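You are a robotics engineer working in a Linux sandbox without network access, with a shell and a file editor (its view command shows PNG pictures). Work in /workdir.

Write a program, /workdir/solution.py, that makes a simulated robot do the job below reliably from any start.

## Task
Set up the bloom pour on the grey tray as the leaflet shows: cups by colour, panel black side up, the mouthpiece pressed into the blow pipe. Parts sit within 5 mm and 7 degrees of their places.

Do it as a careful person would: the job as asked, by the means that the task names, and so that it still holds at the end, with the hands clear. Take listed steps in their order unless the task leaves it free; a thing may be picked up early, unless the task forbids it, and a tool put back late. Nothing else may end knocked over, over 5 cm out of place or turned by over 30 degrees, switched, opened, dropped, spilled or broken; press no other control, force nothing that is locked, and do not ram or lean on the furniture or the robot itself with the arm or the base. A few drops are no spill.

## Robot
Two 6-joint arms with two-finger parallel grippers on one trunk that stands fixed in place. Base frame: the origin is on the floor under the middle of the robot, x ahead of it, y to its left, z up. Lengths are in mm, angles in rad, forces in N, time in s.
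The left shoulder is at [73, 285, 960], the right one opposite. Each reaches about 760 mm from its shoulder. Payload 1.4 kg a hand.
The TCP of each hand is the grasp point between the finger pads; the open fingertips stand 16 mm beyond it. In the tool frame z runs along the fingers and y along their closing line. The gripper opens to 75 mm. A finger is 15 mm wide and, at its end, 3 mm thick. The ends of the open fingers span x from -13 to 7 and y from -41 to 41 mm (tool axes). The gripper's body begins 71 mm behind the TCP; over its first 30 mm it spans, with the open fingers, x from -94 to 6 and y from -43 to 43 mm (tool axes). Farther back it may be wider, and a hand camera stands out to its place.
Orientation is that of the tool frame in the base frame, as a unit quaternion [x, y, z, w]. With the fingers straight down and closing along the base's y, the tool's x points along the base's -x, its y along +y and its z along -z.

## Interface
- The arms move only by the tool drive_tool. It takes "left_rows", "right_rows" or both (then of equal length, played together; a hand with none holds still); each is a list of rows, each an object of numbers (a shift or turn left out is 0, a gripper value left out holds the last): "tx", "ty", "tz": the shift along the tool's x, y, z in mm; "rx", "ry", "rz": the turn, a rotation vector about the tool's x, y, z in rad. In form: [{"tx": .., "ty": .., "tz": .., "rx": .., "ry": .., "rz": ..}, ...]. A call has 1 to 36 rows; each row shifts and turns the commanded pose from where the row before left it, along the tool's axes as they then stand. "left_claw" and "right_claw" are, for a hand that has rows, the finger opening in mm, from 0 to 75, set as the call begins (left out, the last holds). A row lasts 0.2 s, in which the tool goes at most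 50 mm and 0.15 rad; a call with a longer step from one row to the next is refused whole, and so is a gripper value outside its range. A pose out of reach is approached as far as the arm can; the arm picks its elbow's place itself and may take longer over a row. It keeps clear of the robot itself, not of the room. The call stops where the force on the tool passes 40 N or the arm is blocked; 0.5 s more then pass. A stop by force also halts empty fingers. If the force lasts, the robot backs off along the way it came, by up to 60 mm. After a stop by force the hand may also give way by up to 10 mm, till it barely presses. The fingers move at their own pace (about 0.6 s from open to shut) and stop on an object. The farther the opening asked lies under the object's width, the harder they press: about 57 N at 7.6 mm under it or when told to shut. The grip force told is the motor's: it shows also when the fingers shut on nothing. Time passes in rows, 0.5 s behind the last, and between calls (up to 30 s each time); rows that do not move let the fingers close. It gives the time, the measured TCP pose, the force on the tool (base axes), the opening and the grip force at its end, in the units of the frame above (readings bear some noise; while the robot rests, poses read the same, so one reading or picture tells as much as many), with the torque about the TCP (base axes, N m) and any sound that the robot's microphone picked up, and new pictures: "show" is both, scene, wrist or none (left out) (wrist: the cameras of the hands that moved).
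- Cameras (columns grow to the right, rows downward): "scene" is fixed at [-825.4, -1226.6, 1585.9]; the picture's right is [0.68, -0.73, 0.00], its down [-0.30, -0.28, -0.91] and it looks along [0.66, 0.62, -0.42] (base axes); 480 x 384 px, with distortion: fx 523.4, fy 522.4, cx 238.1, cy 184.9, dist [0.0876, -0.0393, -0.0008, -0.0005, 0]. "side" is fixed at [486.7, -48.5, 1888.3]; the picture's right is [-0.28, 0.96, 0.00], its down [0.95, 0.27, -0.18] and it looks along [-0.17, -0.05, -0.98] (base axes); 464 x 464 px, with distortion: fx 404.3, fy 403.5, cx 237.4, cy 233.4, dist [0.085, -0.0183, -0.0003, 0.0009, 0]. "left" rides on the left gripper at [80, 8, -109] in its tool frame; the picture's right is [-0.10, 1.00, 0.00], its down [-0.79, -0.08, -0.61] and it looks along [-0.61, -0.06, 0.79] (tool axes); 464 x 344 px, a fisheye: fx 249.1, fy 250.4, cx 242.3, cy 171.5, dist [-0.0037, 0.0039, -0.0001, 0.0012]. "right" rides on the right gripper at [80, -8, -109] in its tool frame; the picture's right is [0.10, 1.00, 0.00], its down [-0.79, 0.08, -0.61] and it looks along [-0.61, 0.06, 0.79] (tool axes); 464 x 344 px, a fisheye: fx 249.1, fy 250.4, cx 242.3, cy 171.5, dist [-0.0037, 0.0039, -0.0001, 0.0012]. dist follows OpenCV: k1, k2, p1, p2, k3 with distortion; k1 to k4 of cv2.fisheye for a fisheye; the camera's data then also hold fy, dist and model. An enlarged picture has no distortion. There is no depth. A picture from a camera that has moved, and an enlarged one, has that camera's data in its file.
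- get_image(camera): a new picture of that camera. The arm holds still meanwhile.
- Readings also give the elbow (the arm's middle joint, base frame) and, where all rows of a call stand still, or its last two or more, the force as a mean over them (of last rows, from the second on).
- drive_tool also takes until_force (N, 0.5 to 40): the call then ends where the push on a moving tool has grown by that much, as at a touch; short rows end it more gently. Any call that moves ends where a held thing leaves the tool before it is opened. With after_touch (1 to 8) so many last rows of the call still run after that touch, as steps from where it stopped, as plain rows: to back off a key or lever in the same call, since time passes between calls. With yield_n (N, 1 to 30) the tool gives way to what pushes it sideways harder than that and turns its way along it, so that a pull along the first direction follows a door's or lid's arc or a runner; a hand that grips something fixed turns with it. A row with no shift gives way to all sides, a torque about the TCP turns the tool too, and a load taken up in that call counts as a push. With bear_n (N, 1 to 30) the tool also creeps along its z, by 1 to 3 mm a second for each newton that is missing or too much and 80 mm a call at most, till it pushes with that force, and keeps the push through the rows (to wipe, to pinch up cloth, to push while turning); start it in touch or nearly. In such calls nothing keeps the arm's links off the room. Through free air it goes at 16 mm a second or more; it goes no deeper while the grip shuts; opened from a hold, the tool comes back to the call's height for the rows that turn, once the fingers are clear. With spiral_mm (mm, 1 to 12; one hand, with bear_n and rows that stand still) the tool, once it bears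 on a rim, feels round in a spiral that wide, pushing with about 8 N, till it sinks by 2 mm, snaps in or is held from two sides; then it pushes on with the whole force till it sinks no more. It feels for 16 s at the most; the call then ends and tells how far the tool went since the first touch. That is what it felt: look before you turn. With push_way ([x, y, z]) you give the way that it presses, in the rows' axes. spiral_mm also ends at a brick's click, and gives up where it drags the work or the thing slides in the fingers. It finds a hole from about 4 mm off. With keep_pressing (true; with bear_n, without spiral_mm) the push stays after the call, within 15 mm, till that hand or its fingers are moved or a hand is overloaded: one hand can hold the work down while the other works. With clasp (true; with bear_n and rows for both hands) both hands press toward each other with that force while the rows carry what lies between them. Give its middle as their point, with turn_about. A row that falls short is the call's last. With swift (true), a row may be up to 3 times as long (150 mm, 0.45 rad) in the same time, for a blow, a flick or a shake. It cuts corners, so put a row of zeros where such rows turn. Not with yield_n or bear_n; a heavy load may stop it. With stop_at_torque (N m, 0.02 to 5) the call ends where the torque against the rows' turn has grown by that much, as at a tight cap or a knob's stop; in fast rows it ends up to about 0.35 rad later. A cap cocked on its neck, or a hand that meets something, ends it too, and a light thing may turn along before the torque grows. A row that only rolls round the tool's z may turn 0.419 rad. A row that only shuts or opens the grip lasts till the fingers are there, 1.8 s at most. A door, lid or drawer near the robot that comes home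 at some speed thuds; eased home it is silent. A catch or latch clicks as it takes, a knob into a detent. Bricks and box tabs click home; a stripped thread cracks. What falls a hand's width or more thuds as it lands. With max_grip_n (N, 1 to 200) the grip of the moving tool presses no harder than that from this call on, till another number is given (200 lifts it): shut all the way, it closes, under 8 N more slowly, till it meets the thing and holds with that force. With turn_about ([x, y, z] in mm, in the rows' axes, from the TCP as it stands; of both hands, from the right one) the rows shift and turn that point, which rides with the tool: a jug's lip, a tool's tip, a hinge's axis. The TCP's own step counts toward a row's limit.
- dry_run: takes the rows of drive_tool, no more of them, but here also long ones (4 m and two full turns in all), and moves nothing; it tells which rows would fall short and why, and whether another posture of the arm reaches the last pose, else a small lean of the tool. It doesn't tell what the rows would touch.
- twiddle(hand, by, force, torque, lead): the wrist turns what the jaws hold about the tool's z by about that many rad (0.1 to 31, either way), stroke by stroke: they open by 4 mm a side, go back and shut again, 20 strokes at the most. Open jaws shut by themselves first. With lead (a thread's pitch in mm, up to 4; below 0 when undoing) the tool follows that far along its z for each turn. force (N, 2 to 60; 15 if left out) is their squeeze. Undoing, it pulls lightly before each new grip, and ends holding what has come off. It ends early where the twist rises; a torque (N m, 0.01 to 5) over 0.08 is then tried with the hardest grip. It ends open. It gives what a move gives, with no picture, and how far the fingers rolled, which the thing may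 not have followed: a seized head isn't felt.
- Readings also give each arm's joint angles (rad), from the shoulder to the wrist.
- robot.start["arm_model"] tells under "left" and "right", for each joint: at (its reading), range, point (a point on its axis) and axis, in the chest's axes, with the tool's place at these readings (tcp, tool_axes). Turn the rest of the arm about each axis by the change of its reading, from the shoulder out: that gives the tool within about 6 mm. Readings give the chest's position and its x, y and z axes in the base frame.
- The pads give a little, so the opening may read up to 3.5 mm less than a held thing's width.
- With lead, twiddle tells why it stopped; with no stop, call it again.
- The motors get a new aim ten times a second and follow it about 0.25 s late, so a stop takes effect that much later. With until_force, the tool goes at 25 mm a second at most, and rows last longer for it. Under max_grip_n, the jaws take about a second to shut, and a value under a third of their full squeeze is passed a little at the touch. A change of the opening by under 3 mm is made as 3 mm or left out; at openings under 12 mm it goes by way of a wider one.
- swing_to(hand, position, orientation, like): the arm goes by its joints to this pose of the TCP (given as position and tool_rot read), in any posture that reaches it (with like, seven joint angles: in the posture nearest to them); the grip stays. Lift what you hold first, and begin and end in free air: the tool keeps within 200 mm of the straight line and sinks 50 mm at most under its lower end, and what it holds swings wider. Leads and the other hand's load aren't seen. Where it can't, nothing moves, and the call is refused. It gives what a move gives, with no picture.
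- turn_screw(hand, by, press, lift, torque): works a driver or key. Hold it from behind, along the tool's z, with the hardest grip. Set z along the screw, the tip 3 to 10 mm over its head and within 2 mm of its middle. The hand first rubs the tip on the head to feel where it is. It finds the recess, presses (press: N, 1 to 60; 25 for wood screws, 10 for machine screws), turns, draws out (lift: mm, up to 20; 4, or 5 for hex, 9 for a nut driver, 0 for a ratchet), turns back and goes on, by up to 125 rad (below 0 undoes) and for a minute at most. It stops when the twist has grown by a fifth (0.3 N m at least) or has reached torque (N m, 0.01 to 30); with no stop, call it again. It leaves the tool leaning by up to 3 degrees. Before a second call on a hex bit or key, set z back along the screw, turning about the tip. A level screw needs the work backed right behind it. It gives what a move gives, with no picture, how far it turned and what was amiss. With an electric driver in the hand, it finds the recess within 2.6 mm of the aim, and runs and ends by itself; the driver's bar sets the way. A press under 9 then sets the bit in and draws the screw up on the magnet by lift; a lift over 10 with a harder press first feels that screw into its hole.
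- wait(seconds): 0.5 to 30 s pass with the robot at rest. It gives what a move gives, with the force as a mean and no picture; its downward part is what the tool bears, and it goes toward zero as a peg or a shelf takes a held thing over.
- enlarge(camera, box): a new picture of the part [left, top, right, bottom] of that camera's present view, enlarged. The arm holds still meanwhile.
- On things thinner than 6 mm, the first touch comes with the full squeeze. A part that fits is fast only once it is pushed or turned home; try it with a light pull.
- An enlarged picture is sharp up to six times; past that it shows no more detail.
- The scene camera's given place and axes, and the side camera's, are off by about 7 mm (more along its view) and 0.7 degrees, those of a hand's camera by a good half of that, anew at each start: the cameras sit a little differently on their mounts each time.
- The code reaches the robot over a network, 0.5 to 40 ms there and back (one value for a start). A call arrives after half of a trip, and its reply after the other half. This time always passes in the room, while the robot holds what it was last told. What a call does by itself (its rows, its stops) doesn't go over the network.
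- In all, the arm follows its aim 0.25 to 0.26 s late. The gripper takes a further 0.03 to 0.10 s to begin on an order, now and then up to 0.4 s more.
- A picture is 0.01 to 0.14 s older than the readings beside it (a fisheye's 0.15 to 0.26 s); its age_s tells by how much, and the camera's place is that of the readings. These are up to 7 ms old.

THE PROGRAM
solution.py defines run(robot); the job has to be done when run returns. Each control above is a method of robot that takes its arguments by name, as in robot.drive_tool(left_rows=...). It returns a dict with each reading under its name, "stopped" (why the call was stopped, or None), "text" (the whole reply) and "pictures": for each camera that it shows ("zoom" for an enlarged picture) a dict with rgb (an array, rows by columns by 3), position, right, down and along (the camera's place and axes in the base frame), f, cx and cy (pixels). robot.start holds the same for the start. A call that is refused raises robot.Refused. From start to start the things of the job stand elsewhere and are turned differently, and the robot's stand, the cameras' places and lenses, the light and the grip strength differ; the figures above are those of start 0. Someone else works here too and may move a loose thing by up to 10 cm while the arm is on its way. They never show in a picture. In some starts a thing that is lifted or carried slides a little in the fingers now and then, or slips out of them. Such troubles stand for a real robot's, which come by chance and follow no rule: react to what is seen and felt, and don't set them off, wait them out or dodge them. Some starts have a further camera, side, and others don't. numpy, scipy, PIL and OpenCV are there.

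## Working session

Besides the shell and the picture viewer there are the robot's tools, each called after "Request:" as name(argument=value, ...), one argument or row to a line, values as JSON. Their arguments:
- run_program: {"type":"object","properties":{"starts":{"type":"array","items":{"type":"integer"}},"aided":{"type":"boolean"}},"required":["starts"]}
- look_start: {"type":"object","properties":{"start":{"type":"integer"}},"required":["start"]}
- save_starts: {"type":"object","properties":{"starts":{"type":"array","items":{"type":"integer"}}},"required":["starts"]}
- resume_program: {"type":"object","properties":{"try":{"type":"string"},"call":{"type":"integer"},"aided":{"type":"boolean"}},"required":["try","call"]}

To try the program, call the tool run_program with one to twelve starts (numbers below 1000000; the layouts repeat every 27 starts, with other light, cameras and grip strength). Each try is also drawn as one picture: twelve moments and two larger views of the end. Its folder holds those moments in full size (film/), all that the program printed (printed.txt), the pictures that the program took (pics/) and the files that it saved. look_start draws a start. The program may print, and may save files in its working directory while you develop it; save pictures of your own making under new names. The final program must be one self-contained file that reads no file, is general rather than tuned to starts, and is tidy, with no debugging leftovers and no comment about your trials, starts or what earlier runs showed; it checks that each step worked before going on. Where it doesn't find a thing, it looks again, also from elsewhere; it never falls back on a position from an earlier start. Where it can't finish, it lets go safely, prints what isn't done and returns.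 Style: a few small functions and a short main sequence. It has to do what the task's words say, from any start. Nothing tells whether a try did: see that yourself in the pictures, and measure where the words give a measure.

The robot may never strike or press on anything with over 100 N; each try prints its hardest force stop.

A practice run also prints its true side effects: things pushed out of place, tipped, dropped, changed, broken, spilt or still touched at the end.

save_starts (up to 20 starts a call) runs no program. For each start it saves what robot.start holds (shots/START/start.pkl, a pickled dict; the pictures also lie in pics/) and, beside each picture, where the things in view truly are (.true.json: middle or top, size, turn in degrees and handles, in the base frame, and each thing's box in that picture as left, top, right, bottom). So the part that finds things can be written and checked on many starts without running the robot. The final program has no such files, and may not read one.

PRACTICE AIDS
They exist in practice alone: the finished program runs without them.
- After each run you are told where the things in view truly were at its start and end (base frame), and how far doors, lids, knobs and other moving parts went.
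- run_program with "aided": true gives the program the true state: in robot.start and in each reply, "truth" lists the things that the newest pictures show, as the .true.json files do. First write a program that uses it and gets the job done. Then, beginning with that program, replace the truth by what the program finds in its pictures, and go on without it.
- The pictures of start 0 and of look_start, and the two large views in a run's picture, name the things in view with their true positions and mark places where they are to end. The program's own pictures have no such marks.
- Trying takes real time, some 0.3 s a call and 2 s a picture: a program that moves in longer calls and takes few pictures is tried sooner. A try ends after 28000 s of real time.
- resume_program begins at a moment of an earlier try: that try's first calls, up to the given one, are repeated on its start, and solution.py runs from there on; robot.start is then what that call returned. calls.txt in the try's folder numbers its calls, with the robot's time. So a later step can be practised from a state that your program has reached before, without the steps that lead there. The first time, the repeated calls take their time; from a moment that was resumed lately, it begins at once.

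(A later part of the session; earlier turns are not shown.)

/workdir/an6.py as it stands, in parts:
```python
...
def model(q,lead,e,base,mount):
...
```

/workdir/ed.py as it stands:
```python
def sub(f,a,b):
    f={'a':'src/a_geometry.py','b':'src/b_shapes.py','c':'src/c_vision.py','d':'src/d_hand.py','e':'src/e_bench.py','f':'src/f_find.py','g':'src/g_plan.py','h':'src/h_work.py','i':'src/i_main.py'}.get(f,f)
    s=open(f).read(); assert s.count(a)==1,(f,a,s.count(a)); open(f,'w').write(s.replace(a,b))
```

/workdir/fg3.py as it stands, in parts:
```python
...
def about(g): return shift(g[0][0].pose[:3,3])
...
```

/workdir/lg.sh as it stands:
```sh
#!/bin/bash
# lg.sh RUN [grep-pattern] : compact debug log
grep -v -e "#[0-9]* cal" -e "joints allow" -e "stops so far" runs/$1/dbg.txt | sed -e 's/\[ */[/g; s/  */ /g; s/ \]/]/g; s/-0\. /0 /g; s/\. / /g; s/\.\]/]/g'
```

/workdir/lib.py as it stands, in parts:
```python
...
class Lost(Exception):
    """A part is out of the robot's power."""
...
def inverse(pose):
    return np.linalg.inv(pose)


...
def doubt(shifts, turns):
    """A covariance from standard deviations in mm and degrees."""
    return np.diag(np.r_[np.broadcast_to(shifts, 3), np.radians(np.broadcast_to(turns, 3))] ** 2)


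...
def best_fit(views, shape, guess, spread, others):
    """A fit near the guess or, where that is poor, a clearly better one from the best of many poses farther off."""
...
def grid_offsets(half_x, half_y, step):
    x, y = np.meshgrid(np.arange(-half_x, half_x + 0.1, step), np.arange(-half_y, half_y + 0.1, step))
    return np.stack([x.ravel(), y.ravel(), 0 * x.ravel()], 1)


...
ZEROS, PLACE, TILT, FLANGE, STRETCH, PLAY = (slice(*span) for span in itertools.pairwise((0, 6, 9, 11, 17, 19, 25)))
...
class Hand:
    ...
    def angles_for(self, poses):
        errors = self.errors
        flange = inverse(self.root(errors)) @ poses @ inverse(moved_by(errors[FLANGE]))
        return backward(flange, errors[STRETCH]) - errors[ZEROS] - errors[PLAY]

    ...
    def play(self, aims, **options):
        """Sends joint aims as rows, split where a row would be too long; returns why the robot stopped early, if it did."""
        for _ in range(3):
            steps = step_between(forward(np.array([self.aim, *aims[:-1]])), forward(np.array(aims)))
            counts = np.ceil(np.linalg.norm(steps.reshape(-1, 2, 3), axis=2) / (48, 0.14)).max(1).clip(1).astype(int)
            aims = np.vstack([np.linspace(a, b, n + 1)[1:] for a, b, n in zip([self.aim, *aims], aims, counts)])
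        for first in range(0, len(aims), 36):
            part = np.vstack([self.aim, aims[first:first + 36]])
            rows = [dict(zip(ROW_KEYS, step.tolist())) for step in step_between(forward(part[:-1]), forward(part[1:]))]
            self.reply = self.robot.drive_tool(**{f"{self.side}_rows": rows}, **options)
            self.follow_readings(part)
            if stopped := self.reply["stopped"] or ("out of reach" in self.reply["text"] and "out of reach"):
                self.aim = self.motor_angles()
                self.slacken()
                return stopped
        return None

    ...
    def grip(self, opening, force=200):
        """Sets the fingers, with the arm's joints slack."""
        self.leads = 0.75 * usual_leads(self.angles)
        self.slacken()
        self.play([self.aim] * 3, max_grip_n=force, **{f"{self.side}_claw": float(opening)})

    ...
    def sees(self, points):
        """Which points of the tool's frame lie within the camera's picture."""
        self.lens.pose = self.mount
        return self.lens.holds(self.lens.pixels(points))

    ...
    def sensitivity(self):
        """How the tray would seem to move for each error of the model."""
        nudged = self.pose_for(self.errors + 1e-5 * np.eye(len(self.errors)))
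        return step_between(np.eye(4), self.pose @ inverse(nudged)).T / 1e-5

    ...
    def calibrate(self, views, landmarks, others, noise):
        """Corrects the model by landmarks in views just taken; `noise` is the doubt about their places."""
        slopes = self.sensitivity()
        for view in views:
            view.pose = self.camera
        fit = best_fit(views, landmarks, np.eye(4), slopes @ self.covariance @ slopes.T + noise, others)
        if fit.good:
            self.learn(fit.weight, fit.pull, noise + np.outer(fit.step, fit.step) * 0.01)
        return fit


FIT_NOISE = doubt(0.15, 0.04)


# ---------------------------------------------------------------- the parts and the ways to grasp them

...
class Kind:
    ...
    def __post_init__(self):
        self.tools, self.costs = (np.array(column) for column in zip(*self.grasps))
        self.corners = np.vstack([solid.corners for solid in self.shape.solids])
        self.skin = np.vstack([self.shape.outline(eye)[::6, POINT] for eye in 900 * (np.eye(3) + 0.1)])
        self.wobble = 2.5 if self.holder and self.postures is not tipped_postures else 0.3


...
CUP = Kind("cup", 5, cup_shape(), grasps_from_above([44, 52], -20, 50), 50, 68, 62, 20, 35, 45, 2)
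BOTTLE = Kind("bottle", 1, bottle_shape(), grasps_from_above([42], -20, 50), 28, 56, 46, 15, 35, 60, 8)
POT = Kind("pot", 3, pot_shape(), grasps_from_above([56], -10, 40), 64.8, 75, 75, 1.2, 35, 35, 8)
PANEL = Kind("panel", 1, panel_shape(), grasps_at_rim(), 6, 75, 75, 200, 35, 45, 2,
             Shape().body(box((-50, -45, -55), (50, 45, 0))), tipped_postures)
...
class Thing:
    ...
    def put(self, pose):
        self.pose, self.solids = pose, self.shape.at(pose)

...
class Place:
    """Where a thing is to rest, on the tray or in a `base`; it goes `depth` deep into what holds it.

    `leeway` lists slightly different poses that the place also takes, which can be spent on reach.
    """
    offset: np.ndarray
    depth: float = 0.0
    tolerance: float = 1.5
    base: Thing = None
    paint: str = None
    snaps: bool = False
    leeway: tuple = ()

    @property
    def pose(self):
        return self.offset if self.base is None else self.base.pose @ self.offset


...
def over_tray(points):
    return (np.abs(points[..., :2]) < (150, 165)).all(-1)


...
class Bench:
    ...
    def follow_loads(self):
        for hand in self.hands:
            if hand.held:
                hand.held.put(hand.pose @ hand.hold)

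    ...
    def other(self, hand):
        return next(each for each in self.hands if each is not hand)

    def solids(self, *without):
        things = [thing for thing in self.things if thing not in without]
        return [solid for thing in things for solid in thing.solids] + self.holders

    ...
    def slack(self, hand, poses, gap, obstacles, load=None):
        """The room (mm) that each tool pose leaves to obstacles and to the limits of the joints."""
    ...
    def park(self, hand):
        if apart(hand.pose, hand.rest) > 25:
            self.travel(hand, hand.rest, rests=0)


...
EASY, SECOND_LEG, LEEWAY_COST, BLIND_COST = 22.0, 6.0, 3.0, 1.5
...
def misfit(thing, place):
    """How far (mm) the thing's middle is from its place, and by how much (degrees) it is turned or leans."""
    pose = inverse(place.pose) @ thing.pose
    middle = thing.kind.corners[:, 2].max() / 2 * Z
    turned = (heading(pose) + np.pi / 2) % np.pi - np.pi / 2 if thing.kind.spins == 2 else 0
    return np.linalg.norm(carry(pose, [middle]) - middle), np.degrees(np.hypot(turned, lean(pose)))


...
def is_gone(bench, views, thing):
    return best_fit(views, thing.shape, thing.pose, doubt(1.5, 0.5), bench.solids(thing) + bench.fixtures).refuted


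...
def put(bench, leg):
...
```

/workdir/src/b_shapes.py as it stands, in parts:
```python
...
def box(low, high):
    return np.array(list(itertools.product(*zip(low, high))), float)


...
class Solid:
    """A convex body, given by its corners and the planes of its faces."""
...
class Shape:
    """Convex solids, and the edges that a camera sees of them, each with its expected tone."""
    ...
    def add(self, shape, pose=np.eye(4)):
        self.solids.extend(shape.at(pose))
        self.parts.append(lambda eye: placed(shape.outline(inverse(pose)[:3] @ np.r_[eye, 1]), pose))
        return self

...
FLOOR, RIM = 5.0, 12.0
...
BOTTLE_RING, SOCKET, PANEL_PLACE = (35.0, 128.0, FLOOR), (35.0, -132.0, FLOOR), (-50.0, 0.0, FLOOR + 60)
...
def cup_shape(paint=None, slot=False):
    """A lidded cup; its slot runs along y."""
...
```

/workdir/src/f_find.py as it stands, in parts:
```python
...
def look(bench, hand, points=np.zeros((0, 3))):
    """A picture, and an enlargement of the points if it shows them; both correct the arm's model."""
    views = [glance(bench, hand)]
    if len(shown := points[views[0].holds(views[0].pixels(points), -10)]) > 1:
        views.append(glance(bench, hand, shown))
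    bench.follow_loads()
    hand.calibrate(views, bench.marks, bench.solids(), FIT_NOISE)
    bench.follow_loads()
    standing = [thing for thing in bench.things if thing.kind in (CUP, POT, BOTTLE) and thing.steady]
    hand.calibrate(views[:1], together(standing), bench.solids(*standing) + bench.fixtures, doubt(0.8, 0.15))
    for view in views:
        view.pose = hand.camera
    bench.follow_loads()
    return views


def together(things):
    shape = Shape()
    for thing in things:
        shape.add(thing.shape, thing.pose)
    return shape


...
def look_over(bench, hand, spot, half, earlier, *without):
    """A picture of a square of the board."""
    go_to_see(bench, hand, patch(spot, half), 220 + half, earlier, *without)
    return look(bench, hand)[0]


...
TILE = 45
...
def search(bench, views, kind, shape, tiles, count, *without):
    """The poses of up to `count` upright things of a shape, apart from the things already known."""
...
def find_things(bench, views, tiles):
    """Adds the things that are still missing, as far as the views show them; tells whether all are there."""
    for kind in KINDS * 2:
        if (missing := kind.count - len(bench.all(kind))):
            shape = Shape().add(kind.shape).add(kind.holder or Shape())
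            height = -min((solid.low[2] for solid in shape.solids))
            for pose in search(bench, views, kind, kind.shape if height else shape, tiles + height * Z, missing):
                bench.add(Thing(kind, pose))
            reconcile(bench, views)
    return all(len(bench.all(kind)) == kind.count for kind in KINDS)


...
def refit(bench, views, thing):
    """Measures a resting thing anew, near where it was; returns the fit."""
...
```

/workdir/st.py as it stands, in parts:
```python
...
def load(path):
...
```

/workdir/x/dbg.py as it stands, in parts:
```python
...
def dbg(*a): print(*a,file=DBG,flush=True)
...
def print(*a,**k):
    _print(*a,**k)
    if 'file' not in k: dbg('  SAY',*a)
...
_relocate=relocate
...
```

```bash
cd /workdir && cat src/h_work.py src/i_main.py
```

```text
# ---------------------------------------------------------------- taking and putting down

def misfit(thing, place):
    """How far (mm) the thing's middle is from its place, and by how much (degrees) it is turned or leans."""
    pose = inverse(place.pose) @ thing.pose
    middle = thing.kind.corners[:, 2].max() / 2 * Z
    turned = (heading(pose) + np.pi / 2) % np.pi - np.pi / 2 if thing.kind.spins == 2 else 0
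    return np.linalg.norm(carry(pose, [middle]) - middle), np.degrees(np.hypot(turned, lean(pose)))


def sits(thing, place):
    pressed = not place.snaps or thing.place is not None and thing.place.snaps
    return thing.paint == place.paint and pressed and bool(np.all(np.less(misfit(thing, place), (3.8, 5.5))))


def is_gone(bench, views, thing):
    return best_fit(views, thing.shape, thing.pose, doubt(1.5, 0.5), bench.solids(thing) + bench.fixtures).refuted


def approach(bench, leg):
    """Goes to the thing and measures it and its loose neighbours; where one has been moved, finds it and gives up the leg."""
    hand, thing, planned = leg.hand, leg.thing, leg.thing.pose
    bench.park(bench.other(hand))
    hand.grip(thing.kind.opening)
    bench.travel(hand, planned @ leg.come @ shift(-thing.kind.back * Z))
    views = look(bench, hand, outline_points(thing))
    gone = [] if refit(bench, views, thing).good else [thing]
    loose = [other for other in bench.things if other is not thing and not other.place and not other.kind.holder]
    gone += [other for other in loose if apart(other.pose, planned) < 200 and is_gone(bench, views[:1], other)]
    for each in gone:
        relocate(bench, each)
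    if gone or apart(planned, thing.pose) > 8 or abs(step_between(planned, thing.pose)[5]) > 0.2:
        raise Trouble(f"things have been moved near the {thing}")


def take_hold(hand, kind, grasp):
    """Shuts the fingers at the grasp. That would crack a thin pot, so there they close just enough to feel its wall."""
    if kind is not POT:
        hand.grip(0, kind.force)
        return
    opening = kind.width - 0.4 * (hand.pose - grasp)[2, 3]
    for tighter in (0, 1.3, 2.6):
        hand.grip(opening - tighter)
        if hand.squeeze >= kind.force:
            return
        hand.grip(kind.opening)


def let_go(bench, hand, watcher, opening, way_out):
    """Opens the fingers, takes them straight back by way of a pose, and measures where the thing has come to rest."""
    thing = hand.held
    hand.grip(opening)
    hand.held = None
    hand.creep(way_out)
    hand.creep(way_out @ shift(-0.5 * thing.kind.back * Z))
    hand.move(way_out @ shift(-thing.kind.back * Z), pace=12)
    if not refit(bench, look(bench, watcher, outline_points(thing)), thing).good:
        relocate(bench, thing)


def pick(bench, leg):
    hand, thing, kind = leg.hand, leg.thing, leg.thing.kind
    hand.creep(thing.pose @ leg.come @ shift((5 - kind.back) * Z))
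    hand.creep(thing.pose @ leg.come, 2)
    if apart(hand.pose, thing.pose @ leg.come) < 6 and not refit(bench, [glance(bench, hand, outline_points(thing))], thing).refuted:
        hand.creep(thing.pose @ leg.take, 1.5)
        if apart(hand.pose, thing.pose @ leg.take) < 5.5:
            take_hold(hand, kind, thing.pose @ leg.take)
    taken = hand.pose
    along_pads = step_between(taken, thing.pose @ leg.take) * (1, 0, 1, 0, 1, 0)
    hand.held, hand.hold, thing.steady = thing, moved_by(along_pads) @ inverse(leg.grasp), False
    if hand.grips:
        hand.creep(raised(taken, kind.lift))
    if hand.grips and apart(hand.pose, raised(taken, kind.lift)) < 9:
        return
    if hand.grips:
        hand.creep(taken)
    let_go(bench, hand, hand, kind.opening, raised(thing.pose @ leg.come, max(0, (hand.pose - taken)[2, 3])))
    raise Trouble(f"the {thing} was not lifted")


def watcher_for(bench, hand):
    """The hand whose camera shows the held thing: the panel lies edge-on to that of its own hand."""
    if hand.held.kind is not PANEL:
        return hand
    bench.follow_loads()
    go_to_see(bench, bench.other(hand), outline_points(hand.held), 300, (), hand.held)
    return bench.other(hand)


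def set_down(bench, hand, watcher, place, goal):
    """Lowers the held thing into its place, measuring both on the way; `goal` gives the tool's pose for a height."""
    def lower(height, tolerance=3.0, on_the_way=3.0):
        return hand.grips and hand.creep(goal(height), tolerance, hand.hold[:3, 3], on_the_way)

    for height, tolerance in ((5, 1.5), (2, place.tolerance)):
        if hand.grips:
            bench.follow_loads()
            mouth = carry(place.pose, 14 * spokes(8) + place.depth * Z)
            views = look(bench, watcher, np.vstack([outline_points(hand.held), mouth]))
            if place.base:
                refit(bench, views, place.base)
            measure_hold(bench, views, hand)
        lower(place.depth + height, tolerance)
    if lower(max(0, place.depth - 6), 2 * place.tolerance, 1.5 * place.tolerance):
        if place.snaps and lower(5) and hand.press_home():
            return True
        if not place.snaps and (lower(-1, 2 * place.tolerance) or apart(hand.pose, goal(0)) < 8):
            return True
    lower(place.depth + HOVER)
    return False


def put(bench, leg):
    hand, thing, place = leg.hand, leg.thing, leg.place
    posture = leg.leave @ inverse(leg.grasp)

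    def goal(height):
        return raised(place.pose @ posture @ inverse(hand.hold), height)

    bench.travel(hand, goal(place.depth + HOVER))
    watcher = watcher_for(bench, hand)
    is_down = any(set_down(bench, hand, watcher, place, goal) for _ in range(3))
    if hand.grips and not is_down:
        raise Trouble(f"the {thing} does not go into its place")
    thing.put(place.pose @ turn(2, heading(posture)))
    thing.place = place if is_down else None
    let_go(bench, hand, watcher, thing.kind.release, hand.pose @ inverse(leg.leave) @ leg.go)


def deliver(bench, leg):
    """Puts the held thing in its place, or else back where it was; if it slips out on the way, it is looked for."""
    hand, thing = leg.hand, leg.thing
    for each in (leg, leg.undone()) * 2:
        try:
            put(bench, each)
            return
        except Trouble as trouble:
            print(trouble)
        if not hand.grips:
            bench.follow_loads()
            hand.grip(thing.kind.opening)
            hand.held = None
            relocate(bench, thing)
            return
    raise Lost(f"the {thing} cannot be put down")


def bring(bench, leg):
    """Carries out a leg and tells whether that worked; a grasp that did not is shunned from then on."""
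    try:
        approach(bench, leg)
        if not sits(leg.thing, leg.place):
            pick(bench, leg)
            deliver(bench, leg)
    except Trouble as trouble:
        print(trouble)
    for hand in (bench.other(leg.hand), leg.hand):
        bench.park(hand)
    arrived = misfit(leg.thing, leg.place)[0] < 10
    leg.thing.shunned[leg.choice] += 0 if arrived else 6
    return arrived


def empty(bench, kind, places):
    return [place for place in places if not any(sits(thing, place) for thing in bench.all(kind))]


def next_way(bench, kind, places):
    """The legs for the next thing of a kind: one that has just missed its place, or else the easiest.

    Sticks go to the hardest place first, since each one hems in its neighbours.
    """
    free = [thing for thing in bench.all(kind) if not any(sits(thing, place) for place in places)]
    pairs = [(thing, place) for thing in free for place in empty(bench, kind, places) if thing.paint == place.paint]
    astray = [pair for pair in pairs if misfit(*pair)[0] < 30]
    if kind is STICK and not astray:
        ways = [choose(bench, [(thing, place) for thing in free]) for place in empty(bench, kind, places)]
        return max(filter(None, ways), key=total, default=[])
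    return choose(bench, astray or pairs)


def fill(bench, kind, places):
    """Brings the things of one kind to their places; after a stop on the way, the second leg is planned anew."""
    for _ in range(3 * len(places) + 4):
        if not empty(bench, kind, places):
            return
        way = next_way(bench, kind, places)
        if way and bring(bench, way[0]) and len(way) > 1:
            for leg in choose(bench, [(way[1].thing, way[1].place)])[:1]:
                bring(bench, leg)
    if empty(bench, kind, places):
        raise Trouble(f"not every {kind.name} sits in its place")
# ---------------------------------------------------------------- the job

def leaflet_steps(bench):
    """Each kind of part with its places, in the order of the leaflet."""
    pipe, = bench.all(PIPE)
    return [(CUP, [Place(shift(at), 15, paint=paint) for paint, at in RINGS.items()]),
            (BOTTLE, [Place(shift(BOTTLE_RING), 16.5, 0.7)]),
            (POT, [Place(shift(at), 10) for at in DISCS]),
            (PANEL, [Place(shift(PANEL_PLACE), 0, 0.75, leeway=turn(2, np.radians([-2.5, 2.5])))]),
            (STICK, [slot_of(cup) for cup in bench.all(CUP)]),
            (PIPE, [Place(shift(SOCKET), 40, 0.8)]),
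            (MOUTHPIECE, [Place(shift(128 * Z), 18, 0.6, pipe, snaps=True)])]


def inspect(bench):
    """Looks over the tray from both sides, and finds anew what is not where it was put."""
    views = []
    for hand in bench.hands:
        views += [look_over(bench, hand, (x, 50 * hand.sign), 90, views) for x in (-50, 80)]
        bench.park(hand)
    refit(bench, views, *bench.all(PANEL))
    for thing in [thing for thing in bench.things if is_gone(bench, views, thing)]:
        relocate(bench, thing)


def not_done(bench):
    """The kinds of parts that do not yet fill their places."""
    if bench.unexplored and not bench.all(PIPE):
        return KINDS
    return [kind for kind, places in leaflet_steps(bench) if empty(bench, kind, places)]


def give_up(bench):
    """Sets down what a hand still holds, as far as that goes, and takes both hands away."""
    for hand in bench.hands:
        with contextlib.suppress(Trouble, Lost, hand.robot.Refused):
            if hand.held:
                hand.move(raised(hand.pose, -outline_points(hand.held)[:, 2].min()), pace=4)
                hand.held = None
                hand.grip(75)
            bench.park(hand)


def run(robot):
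    bench = Bench([Hand(robot, side) for side in ("left", "right")])
    try:
        for hand in reversed(bench.hands):
            hand.move(hand.rest, rests=0)
        survey(bench)
        for _ in range(3):
            for kind, places in leaflet_steps(bench):
                fill(bench, kind, places)
            inspect(bench)
            if not not_done(bench):
                print("The bloom pour is set up.")
                return
    except (Trouble, Lost, robot.Refused) as trouble:
        print("Giving up:", trouble)
        give_up(bench)
    print("Not done:", ", ".join(kind.name for kind in not_done(bench)))
```

```bash
cd /workdir && cat src/g_plan.py && sed -n 95,192p src/c_vision.py && grep -n "def panel_shape" -A12 src/b_shapes.py && grep -n "def joint_room" -B3 -A8 src/a_geometry.py
```

```text
# ---------------------------------------------------------------- choosing hands and grasps

HOVER = 16.0
EASY, SECOND_LEG, LEEWAY_COST, BLIND_COST = 22.0, 6.0, 3.0, 1.5


@dataclass
class Stances:
    """For each grasp of a kind, relative to the resting thing: where the fingers shut or open, and where they pass."""
    costs: np.ndarray
    tools: np.ndarray
    entries: np.ndarray


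def stances(bench, hand, thing, rest, lyings, gap, height):
    """For each grasp the best posture at a thing that rests in one of the `lyings`; the cost is infinite where room lacks."""
    kind = thing.kind
    variants = [(lying @ tools, lying @ entries, cost + more) for lying, more in lyings
                for tools, entries, cost in kind.postures(kind.tools, over_tray(rest[:3, 3]))]
    tools, entries, extra = (np.array(column) for column in zip(*variants))
    obstacles, slack = bench.obstacles(hand, thing), np.full(tools.shape[:2], AMPLE)
    passing = [rest @ entries @ shift(-share * kind.back * Z) for share in (1, 0.5, 0)]
    for poses in [rest @ tools, raised(rest @ tools, height), raised(rest @ tools, height / 2), *passing]:
        left = slack >= TIGHT
        slack[left] = np.minimum(slack[left], bench.slack(hand, poses[left], gap, obstacles))
    costs = np.where(slack >= TIGHT, 60 / (np.abs(slack) + 2), np.inf) + extra[:, None]
    costs += 0.5 * np.abs(hand.angles_for(rest @ tools)[..., 5]) + BLIND_COST * ~hand.sees(inverse(kind.tools)[:, :3, 3])
    best = costs.argmin(0), np.arange(len(kind.tools))
    return Stances(costs[best], tools[best], entries[best])


def taking(bench, thing, rest):
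    kind = thing.kind
    return {hand: stances(bench, hand, thing, rest, [(np.eye(4), 0)], kind.opening, kind.lift) for hand in bench.hands}


def leaving(bench, thing, place):
    kind = thing.kind
    spins = turn(2, np.arange(kind.spins) * 2 * np.pi / kind.spins)
    lyings = [(spin, 0) for spin in spins] + [(play @ spin, LEEWAY_COST) for play in place.leeway for spin in spins]
    return {hand: stances(bench, hand, thing, place.pose, lyings, kind.release, place.depth + HOVER) for hand in bench.hands}


class Leg:
    """One hand takes a thing from a resting pose and brings it to a place, by the best grasp not ruled out."""

    def __init__(self, thing, rest, place, starts, ends):
        self.thing, self.rest, self.place, self.starts, self.ends = thing, rest, place, starts, ends
        self.costs = np.array([starts[hand].costs + ends[hand].costs + thing.kind.costs for hand in starts]) + thing.shunned
        self.select()

    def select(self):
        side, grasp = self.choice = np.unravel_index(self.costs.argmin(), self.costs.shape)
        self.cost, self.hand, self.grasp = self.costs.min(), list(self.starts)[side], self.thing.kind.tools[grasp]
        start, end = self.starts[self.hand], self.ends[self.hand]
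        self.take, self.come, self.leave, self.go = (poses[grasp] for poses in (start.tools, start.entries, end.tools, end.entries))

    def undone(self):
        """The leg that puts the thing back where it was taken."""
        leg = copy.copy(self)
        leg.place, leg.leave, leg.go = Place(self.rest, self.thing.kind.lift - HOVER, 1.0), self.take, self.come
        return leg

    def has_route(self, bench):
        """Tells whether the thing can be carried so; if not, the next best grasp is selected."""
        kind = self.thing.kind
        lifted, above = raised(self.rest @ self.take, kind.lift), raised(self.place.pose @ self.leave, self.place.depth + HOVER)
        if bench.route(self.hand, lifted, above, kind.width, self.thing, inverse(self.grasp)):
            return True
        self.costs[self.choice] = np.inf
        self.select()
        return False


def total(legs):
    return sum(leg.cost + SECOND_LEG for leg in legs) - SECOND_LEG


def slot_of(cup):
    slants = [shift(25 * Z) @ turn(0, tilt) @ turn(2, twist) @ shift(-25 * Z) for tilt in (-0.04, 0.04) for twist in (-0.06, 0.06)]
    return Place(shift(3 * Z) @ turn(2, np.pi / 2), 47, 0.8, cup, leeway=slants)


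def stops(bench, thing, place):
    """Places where the thing may be put down on its way, to be taken anew."""
    if thing.kind is STICK:
        taken = np.array([place.pose] + [stick.pose for stick in bench.all(STICK)])[:, :3, 3]
        slots = [Place(home, 30, 0.4) for home in bench.homes[STICK]] + [slot_of(cup) for cup in bench.all(CUP)]
        return [slot for slot in slots if np.linalg.norm(taken - slot.pose[:3, 3], axis=1).min() > 15]
    if thing.kind is PANEL:
        return [Place(place.pose @ shift(x * X) @ turn(2, yaw)) for x in (0, 30) for yaw in (-0.3, 0.0, 0.4)]
    spots = grid_offsets(140, 375, 25)
    spots[:, 2] = FLOOR * over_tray(spots)
    room = np.min([solid.distance(spots + 6 * Z) for solid in bench.solids(thing) + bench.fixtures], 0)
    spots = bench.random.permutation(spots[room > np.abs(thing.kind.corners[:, :2]).max() + 8])
    return [] if thing.kind.holder else [Place(shift(spot) @ turn(2, bench.random.uniform(0, np.pi))) for spot in spots[:24]]


def choose(bench, pairs):
    """The easiest way, as one or two legs, to bring one of the things to its place; empty if there is none."""
    starts = {thing: taking(bench, thing, thing.pose) for thing in dict(pairs)}
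    ends = {pair: leaving(bench, *pair) for pair in pairs}
    ways = [[Leg(thing, thing.pose, place, starts[thing], ends[thing, place])] for thing, place in pairs]
    detours = ([Leg(thing, thing.pose, stop, starts[thing], leaving(bench, thing, stop)),
                Leg(thing, stop.pose, place, taking(bench, thing, stop.pose), ends[thing, place])]
               for thing, place in pairs for stop in stops(bench, thing, place))
    for _ in range(30):
        if min(map(total, ways)) > EASY:
            ways.extend(detours)
        way = min(ways, key=total)
        if np.isinf(total(way)):
            break
        if all(leg.has_route(bench) for leg in way):
            return way
    return []
    return blocked


def visible_edges(view, shape, pose, others):
    """The shape's edges that this view should show, in the shape's own frame."""
    eye = (inverse(pose) @ view.pose)[:3, 3]
    edges = shape.outline(eye)
    edges = edges[view.shows(carry(pose, edges[:, POINT]))]
    edges = edges[~hidden(edges[:, POINT], eye, shape.solids, -0.4)]
    return edges[~hidden(carry(pose, edges[:, POINT]), view.pose[:3, 3], others, 0.8)]


class Fit:
    """Moves a shape from a guessed pose until its outline lies on the edges in the views.

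    `doubt` is the covariance of the guess in the shape's frame; `others` are solids that may hide it.
    The result holds the pose, the share of the outline that was seen, and what the edges tell.
    """

    def __init__(self, views, shape, guess, doubt, others=(), spreads=FINE, start=np.zeros(6)):
        self.pose, self.step = guess @ moved_by(start), start
        prior = np.linalg.inv(doubt)
        for count, spread in enumerate(spreads):
            if count % 2 == 0:
                outlines = [visible_edges(view, shape, self.pose, others) for view in views]
            rows = [self.measure(view, edges, guess, spread) for view, edges in zip(views, outlines) if len(edges)]
            if not rows:
                self.expected = self.seen = self.share = 0
                return
            slopes, offsets, found, widths = (np.concatenate(part) for part in zip(*rows))
            offsets = offsets + slopes @ self.step
            for _ in range(4):
                trust = found / (1 + ((offsets - slopes @ self.step) / widths) ** 2) ** 2
                weighted = slopes.T * trust / (1 + 3 * widths ** 2)
                self.weight, self.pull = weighted @ slopes, weighted @ offsets
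                self.step = np.linalg.solve(self.weight + prior, self.pull)
            self.pose = guess @ moved_by(self.step)
        self.expected, self.seen = len(trust), int((trust > 0.25).sum())
        self.share = self.seen / self.expected

    @property
    def good(self):
        return self.seen > 20 and self.share > 0.5

    @property
    def refuted(self):
        return self.expected > 70 and self.share < 0.35

    def measure(self, view, edges, guess, spread):
        points = carry(self.pose, edges[:, POINT])
        width = max(1.0, spread * view.scale(points))
        offsets, found, across = view.find_edges(placed(edges, self.pose), width)
        nudged = guess @ moved_by(self.step + 1e-4 * np.eye(6))
        slopes = ((view.pixels(carry(nudged, edges[:, POINT])) - view.pixels(points)) * across).sum(-1).T / 1e-4
        return slopes, offsets, found, np.full(len(edges), 0.7 * width)


def doubt(shifts, turns):
    """A covariance from standard deviations in mm and degrees."""
    return np.diag(np.r_[np.broadcast_to(shifts, 3), np.radians(np.broadcast_to(turns, 3))] ** 2)


def match_scores(view, edges, blur, offsets=np.zeros((1, 3))):
    """How well placed edges match the picture, summed over each set of edges or for each offset; `blur` in px."""
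    across = blur * view.trace(edges)[1]
    pixels = view.pixels(edges[..., POINT] + offsets[:, None])
    step, drift = (contrast(view.colours(pixels - way, blur) - view.colours(pixels + way, blur), edges[..., TONE])
                   for way in (across, across[..., ::-1] * (1, -1)))
    return ((step - np.abs(drift)) / (np.hypot(step, drift) + 8) * view.holds(pixels)).sum(-1)


def pose_scores(views, shape, pose, steps, others, grain):
    """How well the shape matches at each step from the pose, judged with a blur of `grain` mm."""
    scores = np.zeros(len(steps))
    for view in views:
        edges = visible_edges(view, shape, pose, others)
        if len(edges):
            sparse = edges[::len(edges) // 90 + 1]
            blur = max(1.2, round(grain * view.scale(carry(pose, sparse[:, POINT]))))
            scores += match_scores(view, placed(sparse, pose @ moved_by(steps)), blur) * len(edges) / len(sparse)
    return scores


def best_fit(views, shape, guess, spread, others):
    """A fit near the guess or, where that is poor, a clearly better one from the best of many poses farther off."""
    fits = [Fit(views, shape, guess, spread, others)]
    if fits[0].share < 0.7 and fits[0].expected > 20:
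        steps = np.random.default_rng(0).multivariate_normal(np.zeros(6), 6 * spread, 2500)
        for start in steps[np.argsort(-pose_scores(views, shape, guess, steps, others, 2.5))[:3]]:
            fits.append(Fit(views, shape, guess, 6 * spread, others, start=start))
    return max(fits, key=lambda each: each.seen * each.share * (1.3 if each is fits[0] else 1))


def grid_offsets(half_x, half_y, step):
    x, y = np.meshgrid(np.arange(-half_x, half_x + 0.1, step), np.arange(-half_y, half_y + 0.1, step))
    return np.stack([x.ravel(), y.ravel(), 0 * x.ravel()], 1)


193:def panel_shape():
194-    return Shape().body(np.vstack([spokes(120) * (75, 110, 1) + z * Z for z in (1, 5)]), BLACK)
195-
196-
197-def stick_shape():
198-    """A flat stick, wide along x."""
199-    end = 9 * spokes(16)[:9, [0, 2, 1]]
200-    rim = np.vstack([9 * Z - end, 121 * Z + end])
201-    return Shape().body(np.vstack([rim - Y, rim + Y]), ANY)
202-
203-
204-def stick_holder_shape():
205-    shape = Shape().body(box((-19, -13, 0), (19, 13, 30)), ANY)
150-    return np.stack([swing, shoulder, elbow, pitch - shoulder - elbow, side, roll], -1)
151-
152-
153:def joint_room(q):
154-    """How far (rad) the joints are from their limits and from a straight elbow."""
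155-    return np.minimum(np.minimum(q - JOINT_LOW, JOINT_HIGH - q).min(-1), (q[..., 2] - 0.42) / 2)
156-
157-
```

```bash
cd /workdir && cat x/dbg.py x/s2.py mk.sh lk.sh ed.py
```

```text
import pickle, time, sys, traceback
np.set_printoptions(precision=1, suppress=True, linewidth=200)
LOG=[]; DEG=np.array([1,1,1,57.3,57.3,57.3]); T0=time.time(); CALLS=[0]; BENCH=[]
def P(x,y,z,yaw=0,pitch=0): return shift((x,y,z))@pointing(np.radians(yaw),np.radians(pitch))
TRUTH=[]; TIMES={}; DBG=open('dbg.txt','w')
def dbg(*a): print(*a,file=DBG,flush=True)
class Counted:
    def __init__(s,r): s.r=r; s.start=r.start; s.Refused=r.Refused
    def __getattr__(s,n):
        def f(**k):
            t=time.time()
            try: a=getattr(s.r,n)(**k); CALLS[0]+=1; TIMES[n]=TIMES.get(n,0)+np.array([1,time.time()-t])
            except s.Refused as e: CALLS[0]+=1; dbg('   REFUSED',CALLS[0],n,str(e)[:200]); raise
            if 'truth' in a and n in('get_image','enlarge'): TRUTH[:]=a['truth']
            if a.get('stopped'): dbg('   STOP',CALLS[0],a['stopped'])
            if 'out of reach' in a.get('text',''): dbg('   REACH',CALLS[0],a['text'][a['text'].find('out of reach'):][:160])
            if n in('drive_tool','swing_to'):
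                for line in a['text'].split('\n'):
                    if line and not line.startswith(('left_','right_','time_s','chest','stopped','left joints allow','right joints allow','stops so far')) and 'out of reach' not in line: dbg('   TEXT',CALLS[0],line[:250])
            return a
        return f
def wrap(owner,name,after):
    old=getattr(owner,name) if not isinstance(owner,dict) else owner[name]
    def new(*a,**k):
        r=old(*a,**k); after(r,*a,**k); return r
    new.__name__=name
    if isinstance(owner,dict): owner[name]=new
    else: setattr(owner,name,new)
def _pic(v,self,around=None):
    f=sys._getframe(1); names=[]
    while f and len(names)<4:
        if f.f_code.co_name not in('new','look','<listcomp>'): names.append(f.f_code.co_name)
        f=f.f_back
    LOG.append(dict(tag='<'.join(names),side=self.side,v=v,tool=self.pose,angles=self.angles,gap=self.gap,mount=self.mount,held=str(self.held),hold=self.hold,t=self.reply['time_s'],call=CALLS[0],things=snap()))
def snap(): return [(t.kind.name,t.paint,t.pose) for t in BENCH[0].things] if BENCH else []
def resnap():
    for l in LOG[-2:]:
        if l['t']==LOG[-1]['t']: l['things']=snap()
wrap(Hand,'picture',_pic)
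wrap(Bench,'__init__',lambda r,self,*a: BENCH.append(self))
def fs(f): return f'{f.seen}/{f.share:.2f}'
wrap(Hand,'calibrate',lambda f,self,*a: f.expected and dbg(f'  #{len(LOG)-1} cal{"" if a[3] is FIT_NOISE else 2} {self.side[0]} {fs(f)}',f.step*DEG))
_creep=Hand.creep
def creep(self,goal,tol=3.0,point=np.zeros(3),*a):
    c=CALLS[0]; start=self.pose; TR.clear(); r=_creep(self,goal,tol,point,*a)
    p0,p1=carry(start,[point])[0],carry(goal,[point])[0]; u=unit(p1-p0); d=np.array([carry(T,[point])[0]-p0 for T in TR]); w=np.linalg.norm(d-np.outer(d@u,u),axis=1).max() if len(TR) else 0
    dbg(f'  creep {np.linalg.norm(p1-p0):.0f}mm n{CALLS[0]-c}','' if r else 'FAIL',carry(self.pose,[point])[0]-p1,f'w{w:.1f} f{np.linalg.norm(self.reply[self.side+"_force"]):.0f}'); return r
Hand.creep=creep; TR=[]
wrap(Hand,'nudge',lambda r,self,*a,**k: TR.append(self.pose))
wrap(Hand,'grip',lambda r,self,o,*a: dbg(f"  grip {o:.0f} -> {self.gap:.1f} {self.reply[self.side+'_grasp_force']:.1f}N z {self.pose[2,3]:.1f}"))
MOVES=[]
def _fr(r,self,aims): MOVES.append(dict(side=self.side,aims=aims,motors=self.motor_angles(),held=str(self.held),t=self.reply['time_s'],force=self.reply[self.side+'_force'],gap=self.gap,squeeze=self.squeeze,torque=self.reply[self.side+'_wrist_torque'],call=CALLS[0],leads=self.leads.copy(),stopped=self.reply['stopped']))
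wrap(Hand,'follow_readings',_fr)
G=globals()
def terr(t):
    h=BENCH[0].hands[1]; d=np.round((np.array([47.7,73.1])-h.errors[PLACE][:2])/50)*50; o=np.r_[d+(342.3,-3.1),729]
    mid={'cup':25,'bottle':42,'pot':30,'panel':3,'stick':65,'pipe':73}.get(t.kind.name)
    c=[x for x in TRUTH if t.kind.name in x['name'] and (not t.paint or t.paint in x['name'])]
    if not c or mid is None: return ''
    p=carry(t.pose,[mid*Z])[0]+o; x=min(c,key=lambda x:np.linalg.norm(p-x['centre'])); return 'ERR'+str(p-x['centre'])
wrap(G,'refit',lambda f,b,v,t: (dbg(f'  #{len(LOG)-1} refit {t} {fs(f)}',f.step*DEG,'->',t.pose[:3,3],f'yaw {np.degrees(heading(t.pose)):.0f} lean {np.degrees(lean(t.pose)):.1f}',terr(t)),resnap()))
wrap(G,'measure_hold',lambda f,b,v,h: (dbg(f'  #{len(LOG)-1} hold {fs(f)}',f.step*DEG,terr(h.held)),resnap()))
_bring=bring
def bring(b,l):
    save(b); T=l.rest@l.take; y=T[:3,1]
    dbg(f"== call {CALLS[0]} t{time.time()-T0:.0f} {l.hand.side} {l.thing} {l.rest[:2,3]} -> {l.place.pose[:3,3]} cost {l.cost:.0f} yaw {np.degrees(np.arctan2(-y[0],y[1])):.0f} pitch {np.degrees(np.arccos(-T[2,2])):.0f} h {l.grasp[2,3]:.0f}")
    NOW[:]=[l.thing]
    return _bring(b,l)
NOW=[]
def panel_truth(h,tag):
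    if not(NOW and NOW[0].kind is PANEL and 'truth' in h.robot.start): return
    T=h.robot.get_image(camera='scene')['truth']; hh=BENCH[0].hands[1]; o=np.r_[np.round((np.array([47.7,73.1])-hh.errors[PLACE][:2])/50)*50+(342.3,-3.1),729]
    dbg('  TRUE',tag,[(np.round(np.array(t['centre'])-o,1).tolist(),t.get('yaw')) for t in T if 'panel' in t['name'] or 'pot' in t['name'] and tag!='x'],'belief',carry(h.pose@h.hold if h.held else NOW[0].pose,[3*Z])[0])
_grip=Hand.grip
def grip(h,o,*a):
    m=o==0 or h.held
    if m: panel_truth(h,'before')
    _grip(h,o,*a)
    if m: panel_truth(h,'after')
Hand.grip=grip
wrap(G,'let_go',lambda r,b,h,*a: panel_truth(h,'away'))
_print=print
def print(*a,**k):
    _print(*a,**k)
    if 'file' not in k: dbg('  SAY',*a)
wrap(G,'take_hold',lambda r,h,*a: dbg(f'  took {h.gap} {h.squeeze}N z {h.pose[2,3]:.0f}'))
wrap(G,'put',lambda r,b,l: dbg(f'  PUT {l.thing} misfit',np.round(misfit(l.thing,l.place),1)))
_relocate=relocate
def relocate(b,t): dbg(f'  RELOCATE {t}'); _relocate(b,t); dbg(f'  found {t}',t.pose[:3,3])
HAND_KEYS=('errors','covariance','leads','aim','angles','mount')
def save(b):
    st=dict(hands=[{k:getattr(h,k) for k in HAND_KEYS} for h in b.hands],things=[(t.kind.name,t.paint,t.pose,t.place and (b.things.index(t.place.base) if t.place.base else -1)) for t in b.things],
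            holders=[(s.corners,s.planes) for s in b.holders],homes={k.name:v for k,v in b.homes.items()},replies=[{k:v for k,v in h.reply.items() if k!='pictures'} for h in b.hands],start=START[0],calls=CALLS[0])
    pickle.dump(st,open(f'state{CALLS[0]}.pkl','wb'))
START=[]
def make_bench(robot,state=None):
    robot=Counted(robot)
    if state: st=pickle.load(open(state,'rb')); robot.start=st['start']; CALLS[0]=st['calls']
    START.append(robot.start)
    b=Bench([Hand(robot,s) for s in ('left','right')])
    if state:
        for h,d,r in zip(b.hands,st['hands'],st['replies']): h.__dict__.update(d); h.reply=r
        for n,p,pose,placed_ in st['things']:
            t=Thing([k for k in KINDS if k.name==n][0],pose); t.paint=p; t.place=None if placed_ is None or placed_ is False else Place(pose)
            if p: t.shape=cup_shape(p,True)
            b.things.append(t)
        for t in b.all(STICK):
            for c in b.all(CUP):
                if t.place and np.linalg.norm((t.pose-c.pose)[:2,3])<15: t.place.base=c; t.place.offset=inverse(c.pose)@t.pose
        b.holders=[Solid(*s) for s in st['holders']]; b.homes={k:st.get('homes',{'stick':st.get('stick_holders')}).get(k.name,[]) for k in KINDS}; b.unexplored=[]
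    return b
def dump():
    for l in LOG:
        l['view']={k:x for k,x in l.pop('v').__dict__.items() if k!='images'}; l['view']['screens']=[(s.corners.astype('f4'),s.planes.astype('f4')) for s in l['view']['screens']]
    pickle.dump((LOG,[(h.errors,h.leads) for h in BENCH[0].hands]),open('log.pkl','wb')); pickle.dump(MOVES,open('moves.pkl','wb'))
STATE=None
STEPS=[]
_run=run
def run(robot):
    try:
        if not STATE: START.append(robot.start); _run(Counted(robot))
        else:
            bench=make_bench(robot,STATE)
            for k in STEPS: fill(bench,*leaflet_steps(bench)[k])
            if 6 in STEPS: inspect(bench); print(not_done(bench))
    except Exception: traceback.print_exc(limit=-3)
    finally: dump(); print('real',round(time.time()-T0),'cpu',round(time.process_time()))
#!/bin/bash
# mk.sh STATE|None "steps"
cd /workdir
S=$1; [ "$S" != None ] && S="'/workdir/runs/$1'"
sed -i "s#^STATE=.*#STATE=$S#; s#^STEPS=.*#STEPS=[$2]#" x/s2.py
python build.py x/dbg.py x/s2.py; date
#!/bin/bash
./lg.sh $1 | grep -e "^==" -e FAIL -e STOP -e TEXT -e REACH -e REFUSED -e RELOC -e found -e PUT -e SAY | sed -E "s/stopped in row [0-9]+ .(left|right) hand.: //; s/; the commanded.*//" | sed 's/^== call/==/; s/ cost / c/; s/ yaw / y/; s/ pitch / p/; s/ PUT .* misfit/ P/' | awk '/^==/{printf "\n"} {printf "%s;", $0}' | cut -c1-${2:-330}; echo
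def sub(f,a,b):
    f={'a':'src/a_geometry.py','b':'src/b_shapes.py','c':'src/c_vision.py','d':'src/d_hand.py','e':'src/e_bench.py','f':'src/f_find.py','g':'src/g_plan.py','h':'src/h_work.py','i':'src/i_main.py'}.get(f,f)
    s=open(f).read(); assert s.count(a)==1,(f,a,s.count(a)); open(f,'w').write(s.replace(a,b))
```

```bash
cd /workdir && cat > e50.py <<'EOF'
from ed import sub
# 1 pots
sub('d','''        """Sets the fingers, with the arm's joints slack."""''','''        """Sets the fingers to a whole number of millimetres, with the arm's joints slack."""''')
sub('d','''float(opening)})''','''float(round(opening))})''')
sub('e','64.8, 75, 75, 1.2,','64.4, 75, 75, 1.0,')
sub('h','''    opening = kind.width - 0.4 * (hand.pose - grasp)[2, 3]
    for tighter in (0, 1.3, 2.6):''','''    opening = kind.width - 0.3 * (hand.pose - grasp)[2, 3]
    for tighter in (0, 1, 2):''')
# 2 relocate
s=open('src/f_find.py').read()
s=s[:s.index('def relocate')]+'''def sightings(bench, views, thing, within):
    """The pose, if any, where the views show the thing standing, up to so far (mm) from where it was."""
    tiles = grid_offsets(4 * TILE, 10 * TILE, TILE)
    tiles[:, 2] = np.where(over_tray(tiles), PANEL_PLACE[2] if thing.kind is PANEL else FLOOR, thing.kind.level)
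    near = tiles[np.linalg.norm((tiles - thing.pose[:3, 3])[:, :2], axis=1) < within]
    return search(bench, views, thing.kind, cup_shape(thing.paint) if thing.paint else thing.kind.sought, near, 1, thing)


def found_at(bench, views, thing, pose):
    last = thing.pose
    thing.put(pose)
    if refit(bench, views, thing).good:
        thing.place = thing.place if pose is last else None
        return True
    thing.put(last)
    return False


def relocate(bench, thing, *hints):
    """Looks for a thing that was not seen where it should be: there and around first, then all over the board."""
    spot, views, thing.steady = thing.pose[:3, 3] * (1, 1, 0), [], False
    bench.unexplored = [Solid(box(spot - (130, 130, 0), spot + (130, 130, thing.kind.level + np.ptp(thing.kind.corners[:, 2]))))]
    hands = sorted(bench.hands, key=lambda hand: -hand.sign * spot[1])
    looks = [(hands[0], spot)] * 3 + [(hand, (x, y * hand.sign)) for hand in hands for y in (300, 60) for x in (-70, 70)]
    for count, (hand, at) in enumerate(looks):
        bench.park(bench.other(hand))
        views.append(look_over(bench, hand, at, 100, views, thing))
        if (any(found_at(bench, views, thing, pose) for pose in hints or [thing.pose])
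                or count and any(found_at(bench, views, thing, pose) for pose in sightings(bench, views, thing, 170 if count < 3 else 1000))
                or count == 2 and thing.place and not is_gone(bench, views, thing)):
            bench.unexplored = []
            return
    raise Lost(f"the {thing} was not found again")
'''
s=s.replace('''def sightings(''','''def is_gone(bench, views, thing):
    spread = doubt(1.5, (thing.kind.wobble, thing.kind.wobble, 0.5))
    return best_fit(views, thing.shape, thing.pose, spread, bench.solids(thing) + bench.fixtures).refuted


def sightings(''')
open('src/f_find.py','w').write(s)
sub('h','''def is_gone(bench, views, thing):
    return best_fit(views, thing.shape, thing.pose, doubt(1.5, 0.5), bench.solids(thing) + bench.fixtures).refuted


''','')
sub('f','''            shape = Shape().add(kind.shape).add(kind.holder or Shape())
            height = -min((solid.low[2] for solid in shape.solids))
            for pose in search(bench, views, kind, kind.shape if height else shape, tiles + height * Z, missing):''',
'''            for pose in search(bench, views, kind, kind.sought, tiles + kind.level * Z, missing):''')
sub('e','''        self.wobble = 2.5 if self.holder and self.postures is not tipped_postures else 0.3
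''','''        self.level = -min(solid.low[2] for solid in self.holder.solids) if self.holder else 0
        stands_in_holder = self.holder and not self.level
        self.wobble = 2.5 if stands_in_holder else 0.3
        self.sought = Shape().add(self.shape).add(self.holder) if stands_in_holder else self.shape
''')
sub('h','''            hand.held = None
            relocate(bench, thing)
''','''            hand.held = thing.place = None
            relocate(bench, thing, leg.rest @ np.eye(4), leg.place.pose)
''')
sub('e','''    leeway: tuple = ()
''','''    leeway: tuple = ()
    limits: tuple = (3.8, 5.5)
''')
sub('e','''    `leeway` lists slightly different poses that the place also takes, which can be spent on reach.
''','''    `leeway` lists slightly different poses that the place also takes, which can be spent on reach;
    `limits` are the offset (mm) and turn (degrees) up to which the thing counts as sitting there.
''')
sub('h','''np.less(misfit(thing, place), (3.8, 5.5))''','''np.less(misfit(thing, place), place.limits)''')
sub('g','''47, 0.8, cup, leeway=slants)''','''47, 0.8, cup, leeway=slants, limits=(7, 9))''')
# 3 calibration
sub('f','''    hand.calibrate(views, bench.marks, bench.solids(), FIT_NOISE)
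    bench.follow_loads()
    standing = [thing for thing in bench.things if thing.kind in (CUP, POT, BOTTLE) and thing.steady]
    hand.calibrate(views[:1], together(standing), bench.solids(*standing) + bench.fixtures, doubt(0.8, 0.15))
''','''    fit = hand.calibrate(views, bench.marks, bench.solids(), FIT_NOISE)
    if not fit.good or fit.seen < 180:
        bench.follow_loads()
        standing = [thing for thing in bench.things if thing.kind in (CUP, POT, BOTTLE) and thing.steady]
        hand.calibrate(views[:1], together(standing), bench.solids(*standing) + bench.fixtures, doubt(0.8, 0.15))
''')
sub('f','''    """A picture, and an enlargement of the points if it shows them; both correct the arm's model."""''',
'''    """A picture, and an enlargement of the points if it shows them.

    The arm's model is corrected by the tray's marks and, where few of them show, by the things that stand about.
    """''')
sub('d','''        """Corrects the model by landmarks in views just taken; `noise` is the doubt about their places."""
        slopes = self.sensitivity()
        for view in views:
            view.pose = self.camera
        fit = best_fit(views, landmarks, np.eye(4), slopes @ self.covariance @ slopes.T + noise, others)
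''','''        """Corrects the model by landmarks in views just taken; `noise` is the doubt about their places.

        Where they fit clearly better with more play in the joints, the model is trusted that much less.
        """
        slopes, loosened = self.sensitivity(), self.covariance.copy()
        loosened[PLAY, PLAY] += 0.005 ** 2 * np.eye(6)
        for view in views:
            view.pose = self.camera
        fit = best_fit(views, landmarks, np.eye(4), slopes @ self.covariance @ slopes.T + noise, others)
        if fit.expected > 100 and fit.share < 0.7:
            loose = best_fit(views, landmarks, np.eye(4), slopes @ loosened @ slopes.T + noise, others)
            if loose.good and loose.seen * loose.share > 1.25 * fit.seen * fit.share:
                fit, self.covariance = loose, loosened
''')
sub('b','(75, 110, 1) + z * Z for z in (1, 5)','(74.5, 109.5, 1) + z * Z for z in (1, 5)')
# 4 straight elbow
sub('g','''    costs += 0.5 * np.abs(hand.angles_for(rest @ tools)[..., 5]) + BLIND_COST * ~hand.sees(inverse(kind.tools)[:, :3, 3])
''','''    angles = hand.angles_for(rest @ tools)
    costs += 0.5 * np.abs(angles[..., 5]) + 40 * stretch(angles) + BLIND_COST * ~hand.sees(inverse(kind.tools)[:, :3, 3])
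''')
sub('a','''def joint_room(q):''','''def stretch(q):
    """How far (rad) the elbow is into the last part of its straightening, where the arm settles slowly."""
    return np.maximum(0, 0.72 - q[..., 2])


def joint_room(q):''')
sub('d','''        for first in range(0, len(aims), 36):''','''        aims = np.vstack([aims, *[aims[-1]] * int(np.ceil(20 * stretch(aims[-1])))])
        for first in range(0, len(aims), 36):''')
sub('x/dbg.py','''def relocate(b,t): dbg(f'  RELOCATE {t}'); _relocate(b,t);''','''def relocate(b,t,*h): dbg(f'  RELOCATE {t}'); _relocate(b,t,*h);''')
EOF
python e50.py && grep -n "stretch" src/*.py; grep -n "PANEL_PLACE\|^FLOOR\|^RINGS\|^DISCS\|^SOCKET\|^BOTTLE_RING" src/b_shapes.py; nproc; cat cf.py | head -30; python -c "
import json;d=json.load(open('shots/0/pics/'+[f for f in __import__('os').listdir('shots/0/pics') if 'scene.true' in f][0]));print([x for x in (d if isinstance(d,list) else d['things']) if 'stick' in x['name']][:1])"
```

```text
src/a_geometry.py:121:def link_frames(q, stretch=UNSTRETCHED):
src/a_geometry.py:122:    """Forearm, wrist link and tool in the arm's own frame; `stretch` lengthens the two long links."""
src/a_geometry.py:124:    fore = upper @ shift((UPPER_ARM + stretch[..., :1]) * Z) @ turn(1, q[..., 2])
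src/a_geometry.py:125:    wrist = fore @ shift(FOREARM + stretch[..., 1:] * Z) @ turn(1, q[..., 3])
src/a_geometry.py:130:def forward(q, stretch=UNSTRETCHED):
src/a_geometry.py:131:    return link_frames(q, stretch)[-1]
src/a_geometry.py:134:def backward(tool, stretch=UNSTRETCHED):
src/a_geometry.py:143:    upper, length = UPPER_ARM + stretch[0], FOREARM[2] + stretch[1]
src/a_geometry.py:153:def stretch(q):
src/d_hand.py:114:        aims = np.vstack([aims, *[aims[-1]] * int(np.ceil(20 * stretch(aims[-1])))])
src/g_plan.py:28:    costs += 0.5 * np.abs(angles[..., 5]) + 40 * stretch(angles) + BLIND_COST * ~hand.sees(inverse(kind.tools)[:, :3, 3])
136:FLOOR, RIM = 5.0, 12.0
137:RINGS = {paint: (112.0, 63.0 * k, FLOOR) for k, paint in enumerate(PAINTS, -2)}
138:BOTTLE_RING, SOCKET, PANEL_PLACE = (35.0, 128.0, FLOOR), (35.0, -132.0, FLOOR), (-50.0, 0.0, FLOOR + 60)
139:DISCS = [(6.0, 0.0, FLOOR), (-82.0, -54.0, FLOOR), (-82.0, 54.0, FLOOR)]
2
from off import *
import sys
K={k.name:k for k in KINDS}; marks=tray_shape()[0]
def things(l):
    th=[]
    for n,p,pose in l['things']:
        t=Thing(K[n],pose); th.append(t)
    return th
for run in sys.argv[1:]:
    L=pickle.load(open(f'runs/{run}/log.pkl','rb'))[0]; n=0; out=[]
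    for i,l in enumerate(L[:-1]):
        if l['view']['fisheye'] is not None and L[i+1]['view']['fisheye'] is None and l['things']:
            V=[logview(l),logview(L[i+1])]; sol=[s for t in things(l) for s in t.solids]
            f0=Fit(V,marks,np.eye(4),doubt(0.05,0.01),sol); n+=1
            if f0.expected<60: continue
            f=max((Fit(V,marks,np.eye(4),doubt(3,0.7),sol,sp) for sp in (FINE,WIDE)),key=lambda f:f.seen)
            if f.seen>1.12*f0.seen:
                each=[Fit([v],marks,np.eye(4),doubt(3,0.7),sol,WIDE) for v in V]
                print(run[4:],i,l['side'][0],l['tag'][7:18],f'{f0.seen}/{f0.share:.2f} -> {f.seen}/{f.share:.2f}',f.step*DEG,'each',*[f'{e.seen}/{e.share:.2f}' for e in each])
    print(n)
[{'name': 'mixing stick', 'centre': [483.0, -195.0, 794.0], 'size': [18.0, 2.0, 130.0], 'yaw': 0.0, 'tilt': 1, 'foot_top_z': [729.0, 859.0], 'box': [284, 178, 288, 206]}]
```

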